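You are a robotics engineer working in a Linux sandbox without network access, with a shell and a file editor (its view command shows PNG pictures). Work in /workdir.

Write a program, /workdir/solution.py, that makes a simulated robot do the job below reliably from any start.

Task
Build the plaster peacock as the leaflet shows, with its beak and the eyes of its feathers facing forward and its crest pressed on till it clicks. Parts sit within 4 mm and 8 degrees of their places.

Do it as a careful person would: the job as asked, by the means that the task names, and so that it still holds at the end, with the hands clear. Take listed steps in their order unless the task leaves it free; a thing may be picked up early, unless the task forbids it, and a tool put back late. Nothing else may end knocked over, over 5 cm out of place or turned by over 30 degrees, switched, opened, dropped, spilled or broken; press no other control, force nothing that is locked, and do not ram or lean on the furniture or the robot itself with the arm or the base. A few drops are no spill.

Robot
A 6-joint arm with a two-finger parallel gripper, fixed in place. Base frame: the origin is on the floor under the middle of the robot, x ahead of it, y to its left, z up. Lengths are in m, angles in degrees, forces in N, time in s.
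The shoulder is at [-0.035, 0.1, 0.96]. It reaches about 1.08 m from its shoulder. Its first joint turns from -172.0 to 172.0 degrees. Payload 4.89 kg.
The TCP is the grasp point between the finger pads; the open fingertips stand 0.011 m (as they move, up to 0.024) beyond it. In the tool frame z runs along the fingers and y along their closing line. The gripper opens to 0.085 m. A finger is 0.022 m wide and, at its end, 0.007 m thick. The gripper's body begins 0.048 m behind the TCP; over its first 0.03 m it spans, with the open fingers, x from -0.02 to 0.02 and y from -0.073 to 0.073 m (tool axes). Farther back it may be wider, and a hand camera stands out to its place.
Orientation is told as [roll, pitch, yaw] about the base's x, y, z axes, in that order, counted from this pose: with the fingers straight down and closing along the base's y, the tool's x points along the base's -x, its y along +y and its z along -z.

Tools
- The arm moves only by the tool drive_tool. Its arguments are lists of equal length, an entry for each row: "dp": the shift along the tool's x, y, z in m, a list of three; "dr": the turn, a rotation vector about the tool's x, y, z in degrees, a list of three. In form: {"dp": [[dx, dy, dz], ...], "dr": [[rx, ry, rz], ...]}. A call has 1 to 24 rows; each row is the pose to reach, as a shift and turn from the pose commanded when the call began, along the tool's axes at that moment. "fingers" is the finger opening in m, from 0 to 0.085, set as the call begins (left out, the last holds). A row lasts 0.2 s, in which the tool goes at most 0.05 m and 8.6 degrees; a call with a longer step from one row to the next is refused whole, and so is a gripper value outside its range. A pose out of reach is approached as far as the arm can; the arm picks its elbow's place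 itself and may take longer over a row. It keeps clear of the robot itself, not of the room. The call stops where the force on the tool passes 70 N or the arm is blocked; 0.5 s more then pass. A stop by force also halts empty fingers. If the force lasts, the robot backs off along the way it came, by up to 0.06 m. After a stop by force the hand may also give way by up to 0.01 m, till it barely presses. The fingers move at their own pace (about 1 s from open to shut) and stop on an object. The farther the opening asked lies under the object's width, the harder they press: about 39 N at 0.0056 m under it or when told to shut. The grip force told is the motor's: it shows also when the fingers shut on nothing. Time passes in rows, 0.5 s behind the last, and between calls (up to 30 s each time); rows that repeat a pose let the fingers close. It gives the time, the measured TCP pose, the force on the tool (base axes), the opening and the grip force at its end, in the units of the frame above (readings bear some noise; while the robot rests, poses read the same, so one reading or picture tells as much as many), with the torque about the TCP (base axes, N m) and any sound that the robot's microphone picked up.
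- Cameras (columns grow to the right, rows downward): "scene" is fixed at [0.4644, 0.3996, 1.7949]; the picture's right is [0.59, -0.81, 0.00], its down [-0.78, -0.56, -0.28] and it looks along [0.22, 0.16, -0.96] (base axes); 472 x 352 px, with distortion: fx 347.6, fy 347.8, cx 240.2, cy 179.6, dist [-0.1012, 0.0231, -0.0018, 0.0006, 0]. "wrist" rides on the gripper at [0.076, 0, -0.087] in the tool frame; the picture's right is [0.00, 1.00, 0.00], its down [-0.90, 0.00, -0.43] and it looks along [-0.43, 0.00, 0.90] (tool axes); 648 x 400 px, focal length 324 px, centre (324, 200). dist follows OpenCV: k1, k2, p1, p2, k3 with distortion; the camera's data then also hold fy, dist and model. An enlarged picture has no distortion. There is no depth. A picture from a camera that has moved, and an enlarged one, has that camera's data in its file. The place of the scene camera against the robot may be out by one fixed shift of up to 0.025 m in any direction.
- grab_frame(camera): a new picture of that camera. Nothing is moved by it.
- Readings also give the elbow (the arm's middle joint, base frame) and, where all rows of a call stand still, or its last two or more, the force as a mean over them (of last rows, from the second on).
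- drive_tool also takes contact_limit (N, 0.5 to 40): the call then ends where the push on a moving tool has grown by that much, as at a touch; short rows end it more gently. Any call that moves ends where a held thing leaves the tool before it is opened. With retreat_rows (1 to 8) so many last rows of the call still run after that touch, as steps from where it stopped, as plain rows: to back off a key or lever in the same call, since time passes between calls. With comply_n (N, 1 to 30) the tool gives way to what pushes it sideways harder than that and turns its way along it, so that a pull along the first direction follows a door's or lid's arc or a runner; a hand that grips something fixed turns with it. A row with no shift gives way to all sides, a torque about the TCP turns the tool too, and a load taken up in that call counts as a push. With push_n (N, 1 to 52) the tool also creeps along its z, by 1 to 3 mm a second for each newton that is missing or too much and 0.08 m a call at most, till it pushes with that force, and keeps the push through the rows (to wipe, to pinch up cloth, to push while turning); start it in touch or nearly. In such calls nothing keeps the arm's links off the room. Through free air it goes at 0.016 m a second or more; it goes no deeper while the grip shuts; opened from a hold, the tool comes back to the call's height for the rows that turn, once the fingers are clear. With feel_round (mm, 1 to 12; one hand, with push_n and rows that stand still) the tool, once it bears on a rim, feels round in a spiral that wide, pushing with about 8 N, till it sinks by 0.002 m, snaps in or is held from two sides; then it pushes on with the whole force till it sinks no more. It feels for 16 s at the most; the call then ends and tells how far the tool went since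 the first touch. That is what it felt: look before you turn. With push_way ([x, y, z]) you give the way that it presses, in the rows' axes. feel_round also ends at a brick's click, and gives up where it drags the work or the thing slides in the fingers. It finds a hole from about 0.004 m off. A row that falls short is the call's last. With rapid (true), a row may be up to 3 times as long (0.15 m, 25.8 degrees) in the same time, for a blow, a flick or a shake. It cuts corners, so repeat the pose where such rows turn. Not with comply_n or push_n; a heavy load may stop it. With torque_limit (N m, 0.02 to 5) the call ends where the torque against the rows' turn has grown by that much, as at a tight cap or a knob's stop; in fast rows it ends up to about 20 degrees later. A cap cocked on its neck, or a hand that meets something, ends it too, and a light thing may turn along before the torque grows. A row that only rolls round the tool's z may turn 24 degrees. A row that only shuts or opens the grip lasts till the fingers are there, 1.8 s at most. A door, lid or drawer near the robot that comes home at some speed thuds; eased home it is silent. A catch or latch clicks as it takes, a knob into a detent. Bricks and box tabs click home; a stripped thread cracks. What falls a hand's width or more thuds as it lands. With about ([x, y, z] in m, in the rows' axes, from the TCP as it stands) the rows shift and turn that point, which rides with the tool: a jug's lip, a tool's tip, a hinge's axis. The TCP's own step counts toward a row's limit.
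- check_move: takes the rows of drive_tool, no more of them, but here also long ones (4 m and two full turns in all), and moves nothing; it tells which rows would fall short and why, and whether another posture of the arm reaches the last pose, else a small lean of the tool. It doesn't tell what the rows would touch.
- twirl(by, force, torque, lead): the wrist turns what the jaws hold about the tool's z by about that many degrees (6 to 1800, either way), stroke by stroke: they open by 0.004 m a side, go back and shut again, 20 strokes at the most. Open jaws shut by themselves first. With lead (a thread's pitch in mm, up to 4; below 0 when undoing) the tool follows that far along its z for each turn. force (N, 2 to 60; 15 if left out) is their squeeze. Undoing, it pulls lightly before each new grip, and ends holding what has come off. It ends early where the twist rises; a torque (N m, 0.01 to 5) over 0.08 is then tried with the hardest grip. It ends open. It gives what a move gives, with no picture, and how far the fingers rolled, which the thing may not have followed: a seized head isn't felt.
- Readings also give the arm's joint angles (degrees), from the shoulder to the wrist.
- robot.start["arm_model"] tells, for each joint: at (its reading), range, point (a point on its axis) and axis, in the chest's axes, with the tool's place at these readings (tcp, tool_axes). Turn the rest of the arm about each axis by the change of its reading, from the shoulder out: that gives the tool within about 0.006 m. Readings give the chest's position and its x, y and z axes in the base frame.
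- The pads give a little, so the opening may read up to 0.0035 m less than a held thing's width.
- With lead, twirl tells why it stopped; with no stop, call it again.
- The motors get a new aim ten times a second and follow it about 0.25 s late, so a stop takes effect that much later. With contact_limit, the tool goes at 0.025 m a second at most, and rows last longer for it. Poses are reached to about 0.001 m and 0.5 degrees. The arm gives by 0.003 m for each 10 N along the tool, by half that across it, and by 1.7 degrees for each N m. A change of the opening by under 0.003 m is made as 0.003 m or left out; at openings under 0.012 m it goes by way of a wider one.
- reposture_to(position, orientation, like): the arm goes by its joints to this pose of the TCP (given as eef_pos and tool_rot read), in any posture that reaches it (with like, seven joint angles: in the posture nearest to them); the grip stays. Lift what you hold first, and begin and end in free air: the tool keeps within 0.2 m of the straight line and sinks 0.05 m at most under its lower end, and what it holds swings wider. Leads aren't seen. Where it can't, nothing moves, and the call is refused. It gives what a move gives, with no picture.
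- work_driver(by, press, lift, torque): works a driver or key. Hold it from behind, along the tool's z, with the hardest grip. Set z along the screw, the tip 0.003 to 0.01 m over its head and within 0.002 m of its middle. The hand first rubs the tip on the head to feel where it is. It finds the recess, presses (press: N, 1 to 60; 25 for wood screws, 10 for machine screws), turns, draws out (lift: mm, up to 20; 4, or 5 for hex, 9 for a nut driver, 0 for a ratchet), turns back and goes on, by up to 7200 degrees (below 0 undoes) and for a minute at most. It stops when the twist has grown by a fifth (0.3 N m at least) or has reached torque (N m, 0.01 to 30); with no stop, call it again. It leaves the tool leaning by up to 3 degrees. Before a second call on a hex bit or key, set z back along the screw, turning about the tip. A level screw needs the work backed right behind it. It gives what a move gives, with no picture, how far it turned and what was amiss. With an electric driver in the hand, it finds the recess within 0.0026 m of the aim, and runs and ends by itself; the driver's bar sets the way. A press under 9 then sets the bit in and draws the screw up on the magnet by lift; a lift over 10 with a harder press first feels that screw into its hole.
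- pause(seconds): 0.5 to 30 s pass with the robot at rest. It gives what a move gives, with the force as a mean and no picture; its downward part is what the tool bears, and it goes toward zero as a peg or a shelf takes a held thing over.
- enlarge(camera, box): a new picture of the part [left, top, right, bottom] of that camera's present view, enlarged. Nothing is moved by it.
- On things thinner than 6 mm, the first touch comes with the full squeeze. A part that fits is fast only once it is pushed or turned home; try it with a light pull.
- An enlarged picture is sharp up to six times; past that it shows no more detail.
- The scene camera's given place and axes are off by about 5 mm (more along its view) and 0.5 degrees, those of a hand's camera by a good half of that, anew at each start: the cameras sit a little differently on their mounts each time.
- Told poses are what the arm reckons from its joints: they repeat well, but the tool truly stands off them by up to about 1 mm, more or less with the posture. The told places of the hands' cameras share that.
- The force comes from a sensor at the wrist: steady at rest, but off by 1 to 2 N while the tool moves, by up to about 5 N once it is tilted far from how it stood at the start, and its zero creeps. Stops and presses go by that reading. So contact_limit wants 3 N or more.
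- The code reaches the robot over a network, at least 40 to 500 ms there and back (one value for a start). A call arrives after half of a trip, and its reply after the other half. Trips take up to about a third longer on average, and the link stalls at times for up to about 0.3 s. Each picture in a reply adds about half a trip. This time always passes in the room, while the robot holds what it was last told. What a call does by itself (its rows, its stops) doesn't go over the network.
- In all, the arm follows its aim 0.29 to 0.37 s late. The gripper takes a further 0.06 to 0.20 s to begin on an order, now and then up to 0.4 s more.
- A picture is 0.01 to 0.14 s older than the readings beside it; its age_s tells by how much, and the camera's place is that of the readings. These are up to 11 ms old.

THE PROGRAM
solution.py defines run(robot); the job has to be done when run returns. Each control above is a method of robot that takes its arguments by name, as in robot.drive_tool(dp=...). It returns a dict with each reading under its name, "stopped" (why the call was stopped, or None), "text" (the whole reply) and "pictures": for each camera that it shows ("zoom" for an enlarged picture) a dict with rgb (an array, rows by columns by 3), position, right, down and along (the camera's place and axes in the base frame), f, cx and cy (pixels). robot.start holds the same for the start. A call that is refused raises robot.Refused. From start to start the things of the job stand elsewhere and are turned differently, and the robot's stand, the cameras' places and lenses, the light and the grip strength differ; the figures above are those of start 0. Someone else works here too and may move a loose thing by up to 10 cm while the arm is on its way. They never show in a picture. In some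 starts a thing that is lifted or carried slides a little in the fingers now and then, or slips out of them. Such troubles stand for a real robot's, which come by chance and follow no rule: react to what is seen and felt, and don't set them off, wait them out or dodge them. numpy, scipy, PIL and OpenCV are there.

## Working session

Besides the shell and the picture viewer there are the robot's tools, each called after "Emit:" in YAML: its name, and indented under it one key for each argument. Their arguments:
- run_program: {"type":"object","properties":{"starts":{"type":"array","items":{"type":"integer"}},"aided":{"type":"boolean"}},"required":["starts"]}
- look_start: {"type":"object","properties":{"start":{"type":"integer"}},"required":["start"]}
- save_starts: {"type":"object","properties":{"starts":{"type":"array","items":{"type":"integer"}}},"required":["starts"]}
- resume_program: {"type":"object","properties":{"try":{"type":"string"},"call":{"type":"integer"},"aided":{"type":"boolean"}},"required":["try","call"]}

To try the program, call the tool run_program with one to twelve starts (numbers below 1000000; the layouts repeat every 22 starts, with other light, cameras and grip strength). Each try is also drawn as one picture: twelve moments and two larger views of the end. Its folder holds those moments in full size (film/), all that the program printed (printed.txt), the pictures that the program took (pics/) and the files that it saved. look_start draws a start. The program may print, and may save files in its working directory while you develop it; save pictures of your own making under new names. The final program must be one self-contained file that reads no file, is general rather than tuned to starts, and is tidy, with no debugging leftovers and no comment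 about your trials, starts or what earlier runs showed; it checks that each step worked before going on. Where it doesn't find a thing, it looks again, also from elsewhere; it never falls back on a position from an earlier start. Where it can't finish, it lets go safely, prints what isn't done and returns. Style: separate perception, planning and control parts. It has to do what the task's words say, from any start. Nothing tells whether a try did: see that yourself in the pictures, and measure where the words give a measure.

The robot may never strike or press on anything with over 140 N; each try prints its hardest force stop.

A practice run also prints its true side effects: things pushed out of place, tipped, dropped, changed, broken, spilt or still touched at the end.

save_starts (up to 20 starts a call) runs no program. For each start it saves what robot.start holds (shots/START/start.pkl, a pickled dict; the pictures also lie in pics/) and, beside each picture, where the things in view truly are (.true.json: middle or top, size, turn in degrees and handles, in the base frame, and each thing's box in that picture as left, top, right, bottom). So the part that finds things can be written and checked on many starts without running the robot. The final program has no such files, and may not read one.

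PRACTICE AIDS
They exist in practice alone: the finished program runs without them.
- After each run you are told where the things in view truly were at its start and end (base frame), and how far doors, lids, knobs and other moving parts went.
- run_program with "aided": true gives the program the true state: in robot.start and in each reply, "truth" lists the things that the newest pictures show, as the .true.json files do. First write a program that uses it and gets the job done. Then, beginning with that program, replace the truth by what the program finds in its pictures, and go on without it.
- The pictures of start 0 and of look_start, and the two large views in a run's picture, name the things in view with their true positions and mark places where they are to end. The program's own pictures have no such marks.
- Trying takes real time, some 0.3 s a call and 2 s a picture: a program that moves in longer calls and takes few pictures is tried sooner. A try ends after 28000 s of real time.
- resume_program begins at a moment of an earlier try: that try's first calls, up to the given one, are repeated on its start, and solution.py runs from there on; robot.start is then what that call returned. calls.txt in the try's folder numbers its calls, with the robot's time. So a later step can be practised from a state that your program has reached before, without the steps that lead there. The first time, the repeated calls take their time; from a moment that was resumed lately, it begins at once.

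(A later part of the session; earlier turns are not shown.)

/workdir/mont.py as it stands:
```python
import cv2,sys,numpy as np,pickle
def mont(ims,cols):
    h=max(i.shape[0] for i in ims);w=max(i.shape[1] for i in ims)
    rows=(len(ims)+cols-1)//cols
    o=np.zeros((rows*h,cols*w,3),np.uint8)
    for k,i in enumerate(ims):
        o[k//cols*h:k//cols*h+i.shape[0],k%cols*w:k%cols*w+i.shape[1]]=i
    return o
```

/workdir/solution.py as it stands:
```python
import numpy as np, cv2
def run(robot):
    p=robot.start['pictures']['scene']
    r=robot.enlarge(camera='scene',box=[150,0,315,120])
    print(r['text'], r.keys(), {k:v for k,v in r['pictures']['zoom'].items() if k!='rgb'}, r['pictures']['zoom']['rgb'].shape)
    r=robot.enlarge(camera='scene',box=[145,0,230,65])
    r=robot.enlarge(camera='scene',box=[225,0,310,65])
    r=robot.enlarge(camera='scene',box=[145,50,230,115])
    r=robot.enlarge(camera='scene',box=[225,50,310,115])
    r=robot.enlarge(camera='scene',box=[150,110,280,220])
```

View /workdir/m0.png

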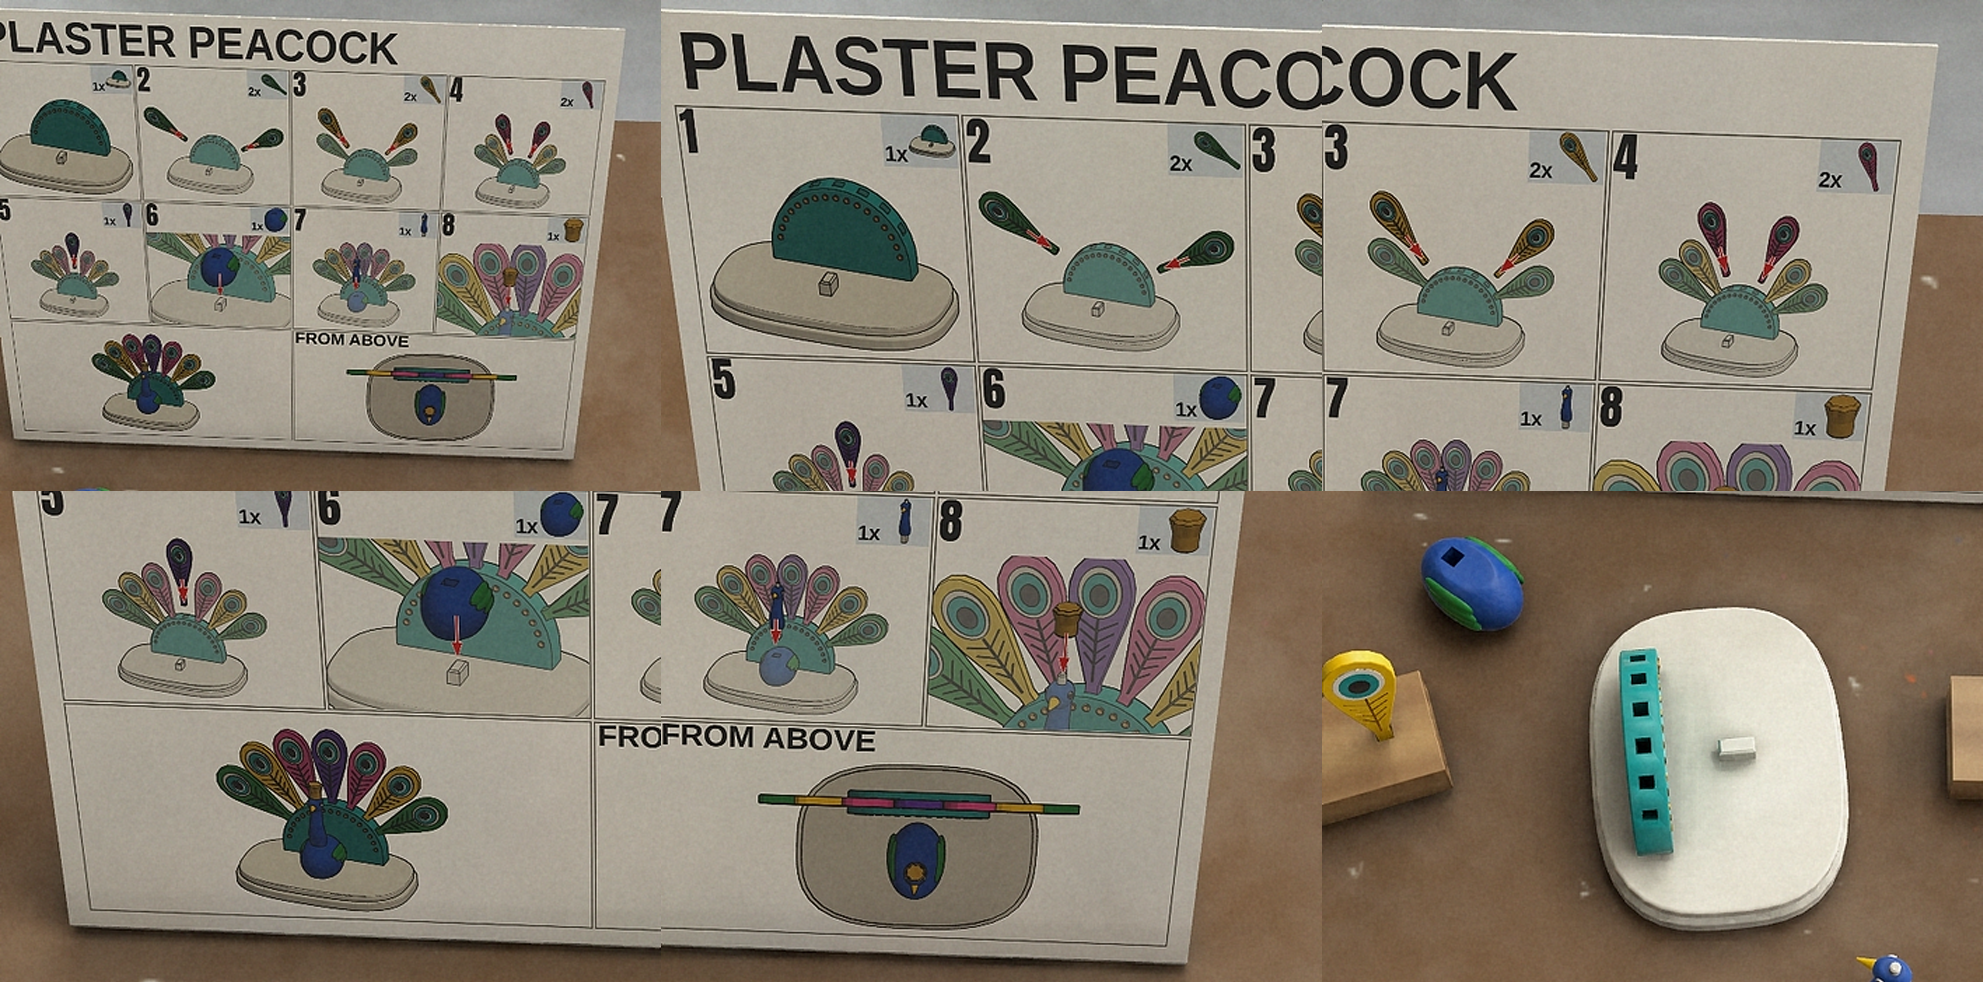

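View /workdir/runs/003_start20/film.png

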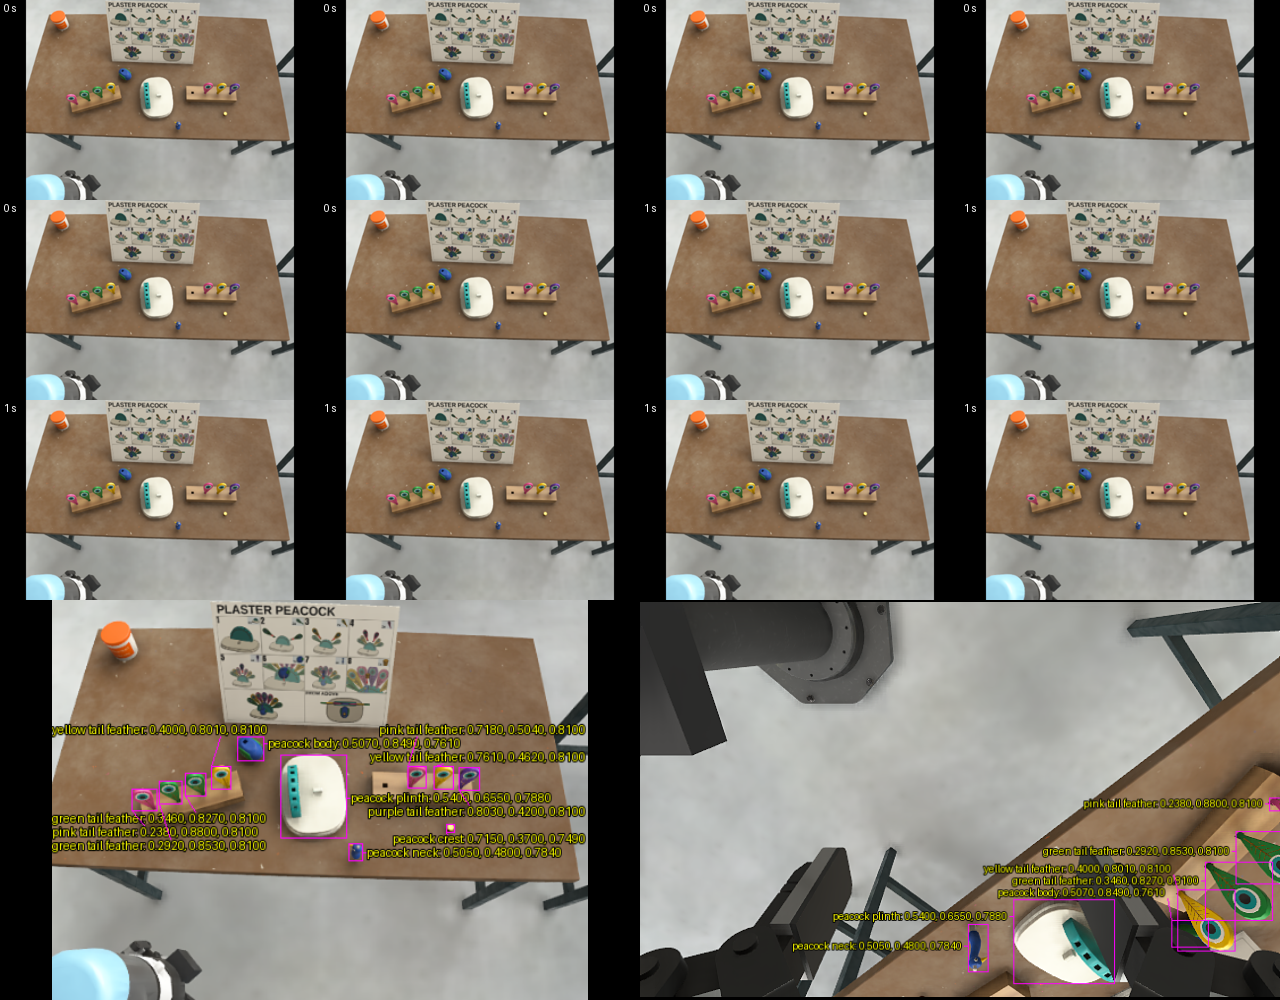

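```bash
cd /workdir; mkdir -p dev; cat > dev/lib0.py <<'E'
import numpy as np, cv2, pickle, time
from scipy.spatial.transform import Rotation as Rot
R0=np.diag([-1.,1,-1])
def rot_of(r): return Rot.from_euler('xyz',r['tool_rot'],degrees=True).as_matrix()@R0
def rpy_of(R): return Rot.from_matrix(R@R0.T).as_euler('xyz',degrees=True)
def Rz(a): return Rot.from_euler('z',a,degrees=True).as_matrix()
def Ry(a): return Rot.from_euler('y',a,degrees=True).as_matrix()
def Rx(a): return Rot.from_euler('x',a,degrees=True).as_matrix()
class Arm:
    def __init__(s,robot):
        s.robot=robot; s.r=robot.start
        s.p=np.array(s.r['eef_pos']); s.R=rot_of(s.r)
    def go(s,p,R=None,step=0.04,turn=8,**kw):
        R=s.R if R is None else R
        p=np.array(p,float)
        rv=Rot.from_matrix(s.R.T@R).as_rotvec(degrees=True)
        n=max(1,int(np.ceil(max(np.linalg.norm(p-s.p)/step,np.linalg.norm(rv)/turn))))
        p0,Ra=s.p.copy(),s.R.copy()
        poses=[(p0+(p-p0)*k/n,Ra@Rot.from_rotvec(rv*k/n,degrees=True).as_matrix()) for k in range(1,n+1)]
        while poses:
            c,poses=poses[:24],poses[24:]
            r=s.robot.drive_tool(dp=[(s.R.T@(a-s.p)).tolist() for a,b in c],dr=[Rot.from_matrix(s.R.T@b).as_rotvec(degrees=True).tolist() for a,b in c],**kw)
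            s.r=r
            s.p,s.R=c[-1]
            if r['stopped']:
                print('STOP',r['stopped']); s.p=np.array(r['eef_pos']); s.R=rot_of(r); break
        return s.r
E
cat dev/lib0.py > solution.py; cat >> solution.py <<'E'
def run(robot):
    a=Arm(robot)
    T={o['name']:o for o in robot.start['truth']} if isinstance(robot.start['truth'],list) else robot.start['truth']
    print(robot.start['truth'])
    t=time.time()
    r=a.go([0.3,0.45,1.1],Rz(45)@R0)
    print(time.time()-t,r['text'],list(r.keys()),list(r['pictures']),a.p)
    t=time.time()
    r=robot.grab_frame(camera='wrist')
    print(time.time()-t,r['text'],list(r.keys()),r['pictures']['wrist'])
    t=time.time()
    r=robot.pause(seconds=0.5)
    print(time.time()-t,r['text'])
    r=robot.check_move(dp=[[0,0,0.1],[0,0,2]],dr=[[0,0,0],[0,0,0]])
    print(r)
    r=robot.enlarge(camera='wrist',box=[200,100,400,300])
    print(r['text'],r['pictures']['zoom']['rgb'].shape,{k:v for k,v in r['pictures']['zoom'].items() if k!='rgb'})
E
```

```text
(no output)
```

Emit:
run_program:
  starts: [20]
  aided: true

```text
start 20: the program crashed; ended at 4 s after 4 calls; force stops 0; side effects: none; picture: runs/004_start20/film.png
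truly, at the start (base frame, m): peacock plinth middle [0.54, 0.655, 0.788], turned 52.0 degrees; peacock body middle [0.507, 0.849, 0.761], turned -171.0 degrees; peacock neck middle [0.505, 0.48, 0.784], turned -160.0 degrees; green tail feather middle [0.346, 0.827, 0.81], turned -26.0 degrees; yellow tail feather middle [0.761, 0.462, 0.81], turned -45.0 degrees; pink tail feather middle [0.238, 0.88, 0.81], turned -26.0 degrees; purple tail feather middle [0.803, 0.42, 0.81], turned -45.0 degrees; pink tail feather middle [0.718, 0.504, 0.81], turned -45.0 degrees; yellow tail feather middle [0.4, 0.801, 0.81], turned -26.0 degrees; green tail feather middle [0.292, 0.853, 0.81], turned -26.0 degrees; peacock crest middle [0.715, 0.37, 0.749], turned 147.0 degrees
truly, at the end (base frame, m): peacock plinth middle [0.54, 0.655, 0.788], turned 52.0 degrees; peacock body middle [0.507, 0.849, 0.761], turned -171.0 degrees; peacock neck middle [0.505, 0.48, 0.784], turned -160.0 degrees; green tail feather middle [0.346, 0.827, 0.81], turned -26.0 degrees; yellow tail feather middle [0.761, 0.462, 0.81], turned -45.0 degrees; pink tail feather middle [0.238, 0.88, 0.81], turned -26.0 degrees; purple tail feather middle [0.803, 0.42, 0.81], turned -45.0 degrees; pink tail feather middle [0.718, 0.504, 0.81], turned -45.0 degrees; yellow tail feather middle [0.4, 0.801, 0.81], turned -26.0 degrees; green tail feather middle [0.292, 0.853, 0.81], turned -26.0 degrees; peacock crest middle [0.715, 0.37, 0.749], turned 147.0 degrees
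'joint angles', 'elbow', "joints allow a turn about the tool's z of", 'chest position', 'chest axes', 'truth', 'pictures'] [] [0.3  0.45 1.1 ]
1.1227054595947266 taken ['stopped', 'text', 'taken', 'truth', 'pictures'] {'position': array([0.2475, 0.3966, 1.1864]), 'right': array([-7.062e-01,  7.080e-01,  4.000e-04]), 'down': array([0.639 , 0.6372, 0.4308]), 'along': array([ 0.3047,  0.3045, -0.9025]), 'f': 323.6, 'cx': 324.0, 'cy': 200.0, 'age_s': 0.018, 'rgb': array([[[217, 220, 223],
        [219, 224, 226],
        [219, 225, 227],
        ...,
        [214, 219, 216],
        [213, 218, 216],
        [211, 216, 216]],

       [[218, 223, 224],
        [217, 223, 224],
        [217, 222, 225],
        ...,
        [217, 222, 219],
        [215, 220, 217],
        [215, 220, 219]],

       [[217, 221, 224],
        [217, 221, 223],
        [218, 222, 225],
        ...,
        [216, 221, 219],
        [216, 221, 219],
        [217, 222, 221]],

       ...,

       [[ 49,  50,  49],
        [ 48,  49,  48],
        [ 48,  48,  48],
        ...,
        [ 47,  47,  46],
        [ 48,  48,  46],
        [ 49,  49,  47]],

       [[ 49,  49,  48],
        [ 49,  49,  48],
        [ 48,  48,  47],
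        ...,
        [ 47,  47,  46],
        [ 47,  47,  45],
        [ 48,  47,  45]],

       [[ 49,  49,  47],
        [ 49,  49,  48],
        [ 48,  47,  47],
        ...,
        [ 48,  47,  45],
        [ 48,  48,  46],
        [ 49,  48,  46]]], shape=(400, 648, 3), dtype=uint8)}
0.6090607643127441 clock: 3.3
eef_pos: [0.3004, 0.45, 1.1002]
tool_rot: [0.0, 0.0, 44.9]
force: [0.0, 0.1, 0.5]
mean force: [-0.06, 0.07, 0.45]
ft_torque: [0.0, -0.01, 0.0]
gripper_width: 0.0851
finger_force: 0.2
joint angles: [46.6, 0.3, 0.0, 96.0, 96.3, 90.0, 1.7]
elbow: [0.0569, 0.0072, 1.3849]
chest position: [0.0003, 0.0002, 0.96]
chest axes: [[1.0, 0.0, 0.0], [0.0, 1.0, 0.0], [0.0, 0.0, 1.0]]
Traceback (most recent call last):
  File "solution.py", line 41, in run
    r=robot.check_move(dp=[[0,0,0.1],[0,0,2]],dr=[[0,0,0],[0,0,0]])
Refused: 2 is not a number from -1.5 to 1.5
```

```bash
cd /workdir; head -c 5000 runs/004_start20/printed.txt
```

```text
[{'name': 'peacock plinth', 'centre': [0.54, 0.655, 0.788], 'size': [0.211, 0.156, 0.096], 'yaw': 52.0, 'tilt': 0, 'foot_top_z': [0.74, 0.836]}, {'name': 'peacock body', 'centre': [0.507, 0.849, 0.761], 'size': [0.05, 0.074, 0.043], 'yaw': -171.0, 'tilt': 0, 'foot_top_z': [0.74, 0.783]}, {'name': 'peacock neck', 'centre': [0.505, 0.48, 0.784], 'size': [0.021, 0.033, 0.089], 'yaw': -160.0, 'tilt': 0, 'foot_top_z': [0.74, 0.829]}, {'name': 'green tail feather', 'centre': [0.346, 0.827, 0.81], 'size': [0.041, 0.008, 0.12], 'yaw': -26.0, 'tilt': 0, 'foot_top_z': [0.75, 0.87]}, {'name': 'yellow tail feather', 'centre': [0.761, 0.462, 0.81], 'size': [0.041, 0.008, 0.12], 'yaw': -45.0, 'tilt': 0, 'foot_top_z': [0.75, 0.87]}, {'name': 'pink tail feather', 'centre': [0.238, 0.88, 0.81], 'size': [0.041, 0.008, 0.12], 'yaw': -26.0, 'tilt': 0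, 'foot_top_z': [0.75, 0.87]}, {'name': 'purple tail feather', 'centre': [0.803, 0.42, 0.81], 'size': [0.041, 0.008, 0.12], 'yaw': -45.0, 'tilt': 0, 'foot_top_z': [0.75, 0.87]}, {'name': 'pink tail feather', 'centre': [0.718, 0.504, 0.81], 'size': [0.041, 0.008, 0.12], 'yaw': -45.0, 'tilt': 0, 'foot_top_z': [0.75, 0.87]}, {'name': 'yellow tail feather', 'centre': [0.4, 0.801, 0.81], 'size': [0.041, 0.008, 0.12], 'yaw': -26.0, 'tilt': 0, 'foot_top_z': [0.75, 0.87]}, {'name': 'green tail feather', 'centre': [0.292, 0.853, 0.81], 'size': [0.041, 0.008, 0.12], 'yaw': -26.0, 'tilt': 0, 'foot_top_z': [0.75, 0.87]}, {'name': 'peacock crest', 'centre': [0.715, 0.37, 0.749], 'size': [0.019, 0.019, 0.019], 'yaw': 147.0, 'tilt': 0, 'foot_top_z': [0.74, 0.759]}]
1.013669729232788 clock: 1.9
eef_pos: [0.3005, 0.45, 1.1002]
tool_rot: [-0.1, -0.1, 45.0]
force: [-0.4, -0.5, 1.0]
ft_torque: [0.08, -0.07, 0.0]
gripper_width: 0.0851
finger_force: 0.0
joint angles: [46.7, 0.3, 0.0, 96.0, 96.4, 90.1, 1.7]
elbow: [0.056, 0.0058, 1.385]
joints allow a turn about the tool's z of: [170.0, -170.0]
chest position: [0.0004, 0.0002, 0.96]
chest axes: [[1.0, -0.0001, 0.0], [0.0001, 1.0, 0.0], [0.0, 0.0, 1.0]] ['stopped', 'text', 'clock', 'eef_pos', 'tool_rot', 'force', 'ft_torque', 'gripper_width', 'finger_force', 'joint angles', 'elbow', "joints allow a turn about the tool's z of", 'chest position', 'chest axes', 'truth', 'pictures'] [] [0.3  0.45 1.1 ]
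1.1227054595947266 taken ['stopped', 'text', 'taken', 'truth', 'pictures'] {'position': array([0.2475, 0.3966, 1.1864]), 'right': array([-7.062e-01,  7.080e-01,  4.000e-04]), 'down': array([0.639 , 0.6372, 0.4308]), 'along': array([ 0.3047,  0.3045, -0.9025]), 'f': 323.6, 'cx': 324.0, 'cy': 200.0, 'age_s': 0.018, 'rgb': array([[[217, 220, 223],
        [219, 224, 226],
        [219, 225, 227],
        ...,
        [214, 219, 216],
        [213, 218, 216],
        [211, 216, 216]],

       [[218, 223, 224],
        [217, 223, 224],
        [217, 222, 225],
        ...,
        [217, 222, 219],
        [215, 220, 217],
        [215, 220, 219]],

       [[217, 221, 224],
        [217, 221, 223],
        [218, 222, 225],
        ...,
        [216, 221, 219],
        [216, 221, 219],
        [217, 222, 221]],

       ...,

       [[ 49,  50,  49],
        [ 48,  49,  48],
        [ 48,  48,  48],
        ...,
        [ 47,  47,  46],
        [ 48,  48,  46],
        [ 49,  49,  47]],

       [[ 49,  49,  48],
        [ 49,  49,  48],
        [ 48,  48,  47],
        ...,
        [ 47,  47,  46],
        [ 47,  47,  45],
        [ 48,  47,  45]],

       [[ 49,  49,  47],
        [ 49,  49,  48],
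        [ 48,  47,  47],
        ...,
        [ 48,  47,  45],
        [ 48,  48,  46],
        [ 49,  48,  46]]], shape=(400, 648, 3), dtype=uint8)}
0.6090607643127441 clock: 3.3
eef_pos: [0.3004, 0.45, 1.1002]
tool_rot: [0.0, 0.0, 44.9]
force: [0.0, 0.1, 0.5]
mean force: [-0.06, 0.07, 0.45]
ft_torque: [0.0, -0.01, 0.0]
gripper_width: 0.0851
finger_force: 0.2
joint angles: [46.6, 0.3, 0.0, 96.0, 96.3, 90.0, 1.7]
elbow: [0.0569, 0.0072, 1.3849]
chest position: [0.0003, 0.0002, 0.96]
chest axes: [[1.0, 0.0, 0.0], [0.0, 1.0, 0.0], [0.0, 0.0, 1.0]]
Traceback (most recent call last):
  File "solution.py", line 41, in run
    r=robot.check_move(dp=[[0,0,0.1],[0,0,2]],dr=[[0,0,0],[0,0,0]])
Refused: 2 is not a number from -1.5 to 1.5
```

```bash
cd /workdir; cat > dev/k.py <<'E'
import pickle,numpy as np
from scipy.spatial.transform import Rotation as Rot
np.set_printoptions(precision=4,suppress=True)
for s in (0,5,13):
    d=pickle.load(open(f'shots/{s}/start.pkl','rb'))
    m=d['arm_model']
    P=np.array(m['point']);A=np.array(m['axis']);q=np.array(m['at']);tcp=np.array(m['tcp']);T=np.array(m['tool_axes'])
    # bring to zero
    pts=np.vstack([P,tcp]);ax=np.vstack([A,T])
    for i in range(7):
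        if np.linalg.norm(ax[i])<.5: continue
        R=Rot.from_rotvec(-q[i]*ax[i]/np.linalg.norm(ax[i]),degrees=True).as_matrix()
        pts[i+1:]=(pts[i+1:]-pts[i])@R.T+pts[i]
        ax[i+1:]=ax[i+1:]@R.T
    print(pts);print(ax); print(m['range'])
E
python3 dev/k.py
```

```text
[[0.06   0.     0.    ]
 [0.06   0.1379 0.    ]
 [0.06   0.1379 0.    ]
 [0.06   0.007  0.425 ]
 [0.06   0.0071 0.817 ]
 [0.06   0.134  0.817 ]
 [0.16   0.234  0.8171]
 [0.1601 0.376  0.8171]]
[[ 0.      0.      1.    ]
 [ 0.0001  1.      0.    ]
 [ 0.      0.      0.    ]
 [ 0.0001  1.     -0.    ]
 [-0.0001 -1.     -0.    ]
 [-1.      0.0001  0.0001]
 [ 0.0001  1.      0.    ]
 [-1.      0.0001 -0.    ]
 [-0.     -0.      1.    ]
 [ 0.0001  1.      0.    ]]
[[-170.0, 170.0], [-95.0, 112.0], [0.0, 0.0], [2.0, 164.0], [-66.0, 273.0], [-170.0, 170.0], [-175.0, 175.0]]
[[0.06   0.     0.    ]
 [0.06   0.138  0.    ]
 [0.06   0.138  0.    ]
 [0.06   0.007  0.425 ]
 [0.0601 0.007  0.817 ]
 [0.06   0.134  0.817 ]
 [0.16   0.2341 0.8169]
 [0.16   0.3761 0.817 ]]
[[ 0.  0.  1.]
 [ 0.  1.  0.]
 [ 0.  0.  0.]
 [ 0.  1.  0.]
 [-0. -1.  0.]
 [-1.  0.  0.]
 [-0.  1. -0.]
 [-1. -0. -0.]
 [-0.  0.  1.]
 [-0.  1. -0.]]
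[[-170.0, 170.0], [-95.0, 112.0], [0.0, 0.0], [2.0, 164.0], [-66.0, 273.0], [-170.0, 170.0], [-175.0, 175.0]]
[[0.06   0.     0.    ]
 [0.06   0.138  0.    ]
 [0.06   0.138  0.    ]
 [0.06   0.007  0.425 ]
 [0.06   0.007  0.817 ]
 [0.06   0.134  0.817 ]
 [0.16   0.234  0.8171]
 [0.16   0.3761 0.8171]]
[[ 0.      0.      1.    ]
 [ 0.0001  1.      0.    ]
 [ 0.      0.      0.    ]
 [ 0.0001  1.      0.    ]
 [-0.0001 -1.      0.    ]
 [-1.      0.0001  0.0001]
 [ 0.0001  1.     -0.0001]
 [-1.      0.0001  0.    ]
 [ 0.      0.0001  1.    ]
 [ 0.0001  1.     -0.0001]]
[[-170.0, 170.0], [-95.0, 112.0], [0.0, 0.0], [2.0, 164.0], [-66.0, 273.0], [-170.0, 170.0], [-175.0, 175.0]]
```

```bash
cd /workdir; cat >> dev/lib0.py <<'E'
CAM_P=np.array([0.076,0,-0.087])
_a=np.radians(25.52)
CAM_R=np.array([[0,1,0],[-np.cos(_a),0,-np.sin(_a)],[-np.sin(_a),0,np.cos(_a)]]).T
def view_pose(target,dist,az,tilt,roll=0):
    """camera looks at target along azimuth az, tilt from straight down"""
    along=Rz(az)@np.array([np.sin(np.radians(tilt)),0,-np.cos(np.radians(tilt))])
    right=Rz(az)@np.array([0,1.,0]); down=np.cross(along,right)
    C=np.array([right,down,along]).T@Rz(roll)
    R=C@CAM_R.T
    return np.array(target)-dist*along-R@CAM_P,R
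def proj(pic,P):
    d=np.array(P)-pic['position']
    return np.stack([pic['cx']+pic['f']*(d@pic['right'])/(d@pic['along']),pic['cy']+pic['f']*(d@pic['down'])/(d@pic['along'])],-1)
def ik(p,R):
    W=np.array(p)-0.242*R[:,2]-[0.06,0,0.96]
    q1=np.arctan2(W[1],W[0])-np.arcsin(0.134/np.hypot(W[0],W[1]))
    R1=Rz(np.degrees(q1)); z=R1.T@R[:,2]; W=R1.T@W
    q5=np.arccos(z[1]); a5=np.cross([0,1,0],z)/np.sin(q5)
    phi=np.arctan2(a5[2],-a5[0]); V=W+0.1*a5
    d=np.hypot(V[0],V[2]); c=(d*d-.425**2-.392**2)/(2*.425*.392)
    if c>1: return None
    q3=np.arccos(c); q2=np.arctan2(V[0],V[2])-np.arctan2(.392*np.sin(q3),.425+.392*np.cos(q3))
    M=(R1@Ry(np.degrees(phi))@Rx(-np.degrees(q5))).T@R@np.array([[-1,0,0],[0,0,1],[0,1,0]])
    return np.degrees([q1,q2,q3,q2+q3-phi,q5,np.arctan2(M[0,2],M[0,0])])
E
cat dev/lib0.py > solution.py; cat >> solution.py <<'E'
def run(robot):
    a=Arm(robot)
    T={o['name']:o for o in robot.start['truth']}
    log=[]
    def look(name,target,dist,az,tilt,size):
        p,R=view_pose(target,dist,az,tilt)
        q=ik(p,R)
        print(name,az,tilt,p.round(3),None if q is None else q.round(0))
        if q is None: return
        r=a.go(p,R); print('   ',r['joint angles'])
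        r=robot.pause(seconds=0.5)
        h=323.6*size/dist/2
        z=robot.enlarge(camera='wrist',box=[int(324-h*1.62),int(200-h),int(324+h*1.62),int(200+h)])['pictures']['zoom']
        log.append((name,r['eef_pos'],r['tool_rot'],z))
    a.go([0.33,0.45,1.1],Rz(45)@R0)
    pl=np.array(T['peacock plinth']['centre'])
    for az,tilt in ((45,0),(45,25),(45,55),(0,45),(-45,40),(-45,15),(0,20),(90,45),(135,40),(135,15),(90,20),(45,10)):
        look('plinth',pl+[0.01,0.01,0.01],0.3,az,tilt,0.15)
    for n,sz in (('body',0.09),('neck',0.1),('crest',0.075)):
        c=np.array(T['peacock '+n]['centre'])
        for az,tilt in ((45,0),(45,40),(45,70),(0,60),(-40,45),(45,20),(100,50)):
            look(n,c,0.25,az,tilt,sz)
    a.go([0.33,0.45,1.1],Rz(45)@R0)
    c=np.array(T['purple tail feather']['centre'])
    for az,tilt in ((45,10),(45,60),(0,40),(-45,40),(-100,30)):
        look('feather',c,0.28,az,tilt,0.14)
    pickle.dump((T,log),open('survey.pkl','wb'))
E
```

```text
(no output)
```

Emit:
run_program:
  starts: [3]
  aided: true

```text
start 3: the program ran to its end; ended at 119 s after 107 calls; force stops 0; side effects: none; picture: runs/005_start3/film.png
truly, at the start (base frame, m): peacock plinth middle [0.46, 0.601, 0.788], turned -45.0 degrees; peacock body middle [0.435, 0.433, 0.761], turned -113.0 degrees; peacock neck middle [0.572, 0.376, 0.784], turned -83.0 degrees; green tail feather middle [0.353, 0.842, 0.81], turned -20.0 degrees; yellow tail feather middle [0.751, 0.474, 0.81], turned -37.0 degrees; pink tail feather middle [0.24, 0.884, 0.81], turned -20.0 degrees; purple tail feather middle [0.799, 0.438, 0.81], turned -37.0 degrees; pink tail feather middle [0.703, 0.51, 0.81], turned -37.0 degrees; yellow tail feather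 middle [0.409, 0.822, 0.81], turned -20.0 degrees; green tail feather middle [0.297, 0.863, 0.81], turned -20.0 degrees; peacock crest middle [0.54, 0.427, 0.749], turned -114.0 degrees
truly, at the end (base frame, m): peacock plinth middle [0.46, 0.601, 0.788], turned -45.0 degrees; peacock body middle [0.435, 0.433, 0.761], turned -113.0 degrees; peacock neck middle [0.572, 0.376, 0.784], turned -83.0 degrees; green tail feather middle [0.353, 0.842, 0.81], turned -20.0 degrees; yellow tail feather middle [0.751, 0.474, 0.81], turned -37.0 degrees; pink tail feather middle [0.24, 0.884, 0.81], turned -20.0 degrees; purple tail feather middle [0.799, 0.438, 0.81], turned -37.0 degrees; pink tail feather middle [0.703, 0.51, 0.81], turned -37.0 degrees; yellow tail feather middle [0.409, 0.822, 0.81], turned -20.0 degrees; green tail feather middle [0.297, 0.863, 0.81], turned -20.0 degrees; peacock crest middle [0.54, 0.427, 0.749], turned -114.0 degrees; drying block middle [0.727, 0.492, 0.755], turned -37.0 degrees; leaflet middle [0.656, 0.845, 0.873], turned -50.0 degrees
 226.  76. -14.]
    [25.4, 28.3, 0.0, 155.1, 226.1, 76.7, -14.3]
body 0 60 [0.33  0.433 0.857] [ 56.  20. 130. 171. 118.  50.]
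    [55.6, 19.8, 0.0, 130.3, 171.3, 117.9, 50.4]
body -40 45 [0.377 0.482 0.881] [ 51.  23. 105. 127. 109.  91.]
    [51.4, 23.1, 0.0, 104.8, 127.3, 109.5, 91.5]
body 45 20 [0.422 0.42  0.902] [ 36.  18. 104. 117.  91.  -9.]
    [35.5, 18.2, 0.0, 104.4, 117.1, 90.8, -9.3]
body 100 50 [0.45  0.348 0.874] [ 15.  12. 125. 139.  66. -84.]
    [15.2, 12.2, 0.0, 124.6, 139.4, 65.8, -84.3]
neck 45 0 [0.594 0.398 0.923] [ 28.  42.  61.  79.  97. -16.]
    [27.8, 42.2, 0.0, 61.4, 79.0, 97.4, -15.5]
neck 45 40 [0.526 0.33  0.91 ] [ 19.  13. 117. 143.  84. -25.]
    [18.8, 13.0, 0.0, 117.1, 143.1, 83.6, -25.3]
neck 45 70 [0.487 0.291 0.861] [  7.  22. 145. 205.  64. -29.]
    [6.8, 21.7, 0.0, 145.1, 204.3, 64.5, -29.2]
neck 0 60 [0.467 0.376 0.88 ] [ 37.  20. 127. 176. 110.  32.]
    [37.5, 19.6, 0.0, 127.6, 175.9, 110.2, 32.4]
neck -40 45 [0.514 0.425 0.904] [ 38.  25.  99. 128. 109.  77.]
    [38.0, 24.8, 0.0, 99.6, 128.6, 108.9, 77.4]
neck 45 20 [0.559 0.363 0.925] [ 24.  24.  92. 111.  92. -21.]
    [24.1, 24.2, 0.0, 92.1, 111.2, 91.7, -20.9]
neck 100 50 [0.587 0.291 0.897] [  6.  21. 107. 125.  66. -94.]
    [5.9, 20.6, 0.0, 106.7, 125.6, 65.4, -94.2]
crest 45 0 [0.562 0.449 0.888] [ 32.  45.  62.  82.  95. -11.]
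    [32.3, 44.8, 0.0, 62.1, 82.0, 95.5, -11.3]
crest 45 40 [0.494 0.381 0.875] [ 26.  17. 118. 149.  85. -19.]
    [25.8, 17.4, 0.0, 118.2, 149.2, 85.3, -18.4]
crest 45 70 [0.455 0.342 0.826] [ 17.  31. 144. 216.  71. -21.]
    [16.8, 31.0, 0.0, 144.1, 215.8, 70.9, -20.9]
crest 0 60 [0.435 0.427 0.845] [ 45.  26. 124. 176. 114.  39.]
    [45.0, 26.1, 0.0, 124.5, 176.7, 113.7, 39.3]
crest -40 45 [0.482 0.476 0.869] [ 44.  30.  97. 129. 109.  83.]
    [43.6, 29.7, 0.0, 97.2, 129.2, 109.4, 83.5]
crest 45 20 [0.527 0.414 0.89 ] [ 30.  27.  93. 115.  91. -15.]
    [29.7, 27.3, 0.0, 93.1, 115.0, 91.4, -15.3]
crest 100 50 [0.555 0.342 0.862] [ 12.  23. 110. 134.  66. -88.]
    [11.7, 23.0, 0.0, 110.5, 134.4, 65.6, -87.9]
feather 45 10 [0.8   0.439 0.982] None
feather 45 60 [0.707 0.346 0.921] [ 12.  29. 102. 161.  72. -29.]
    [11.4, 29.2, 0.0, 102.2, 160.7, 71.7, -28.7]
feather 0 40 [0.714 0.438 0.959] [ 26.  37.  72. 122.  96.  25.]
    [26.0, 37.2, 0.0, 72.0, 122.3, 96.4, 25.2]
feather -45 40 [0.739 0.498 0.959] [ 31.  52.  43.  99. 104.  76.]
    [31.1, 51.6, 0.0, 43.7, 99.0, 104.1, 75.7]
feather -100 30 [0.809 0.495 0.972] None
```

```bash
cd /workdir; ls runs/005_start3 | head; python3 -c "
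from mont import *
T,log=pickle.load(open('runs/005_start3/survey.pkl','rb'))
for n in ('plinth','body','neck','crest','feather'):
    ims=[]
    for i,l in enumerate(log):
        if l[0]==n:
            im=l[3]['rgb'][:,:,::-1].copy(); cv2.putText(im,str(i),(5,20),0,0.7,(0,0,255),2); ims.append(im)
    print(n,len(ims),ims[0].shape)
    cv2.imwrite(f's_{n}.png',mont(ims,3))
"
```

```text
calls.txt
film
film.png
pics
printed.txt
solution.py
survey.pkl
plinth 11 (400, 648, 3)
body 7 (400, 648, 3)
neck 7 (400, 648, 3)
crest 7 (400, 648, 3)
feather 3 (400, 648, 3)
```

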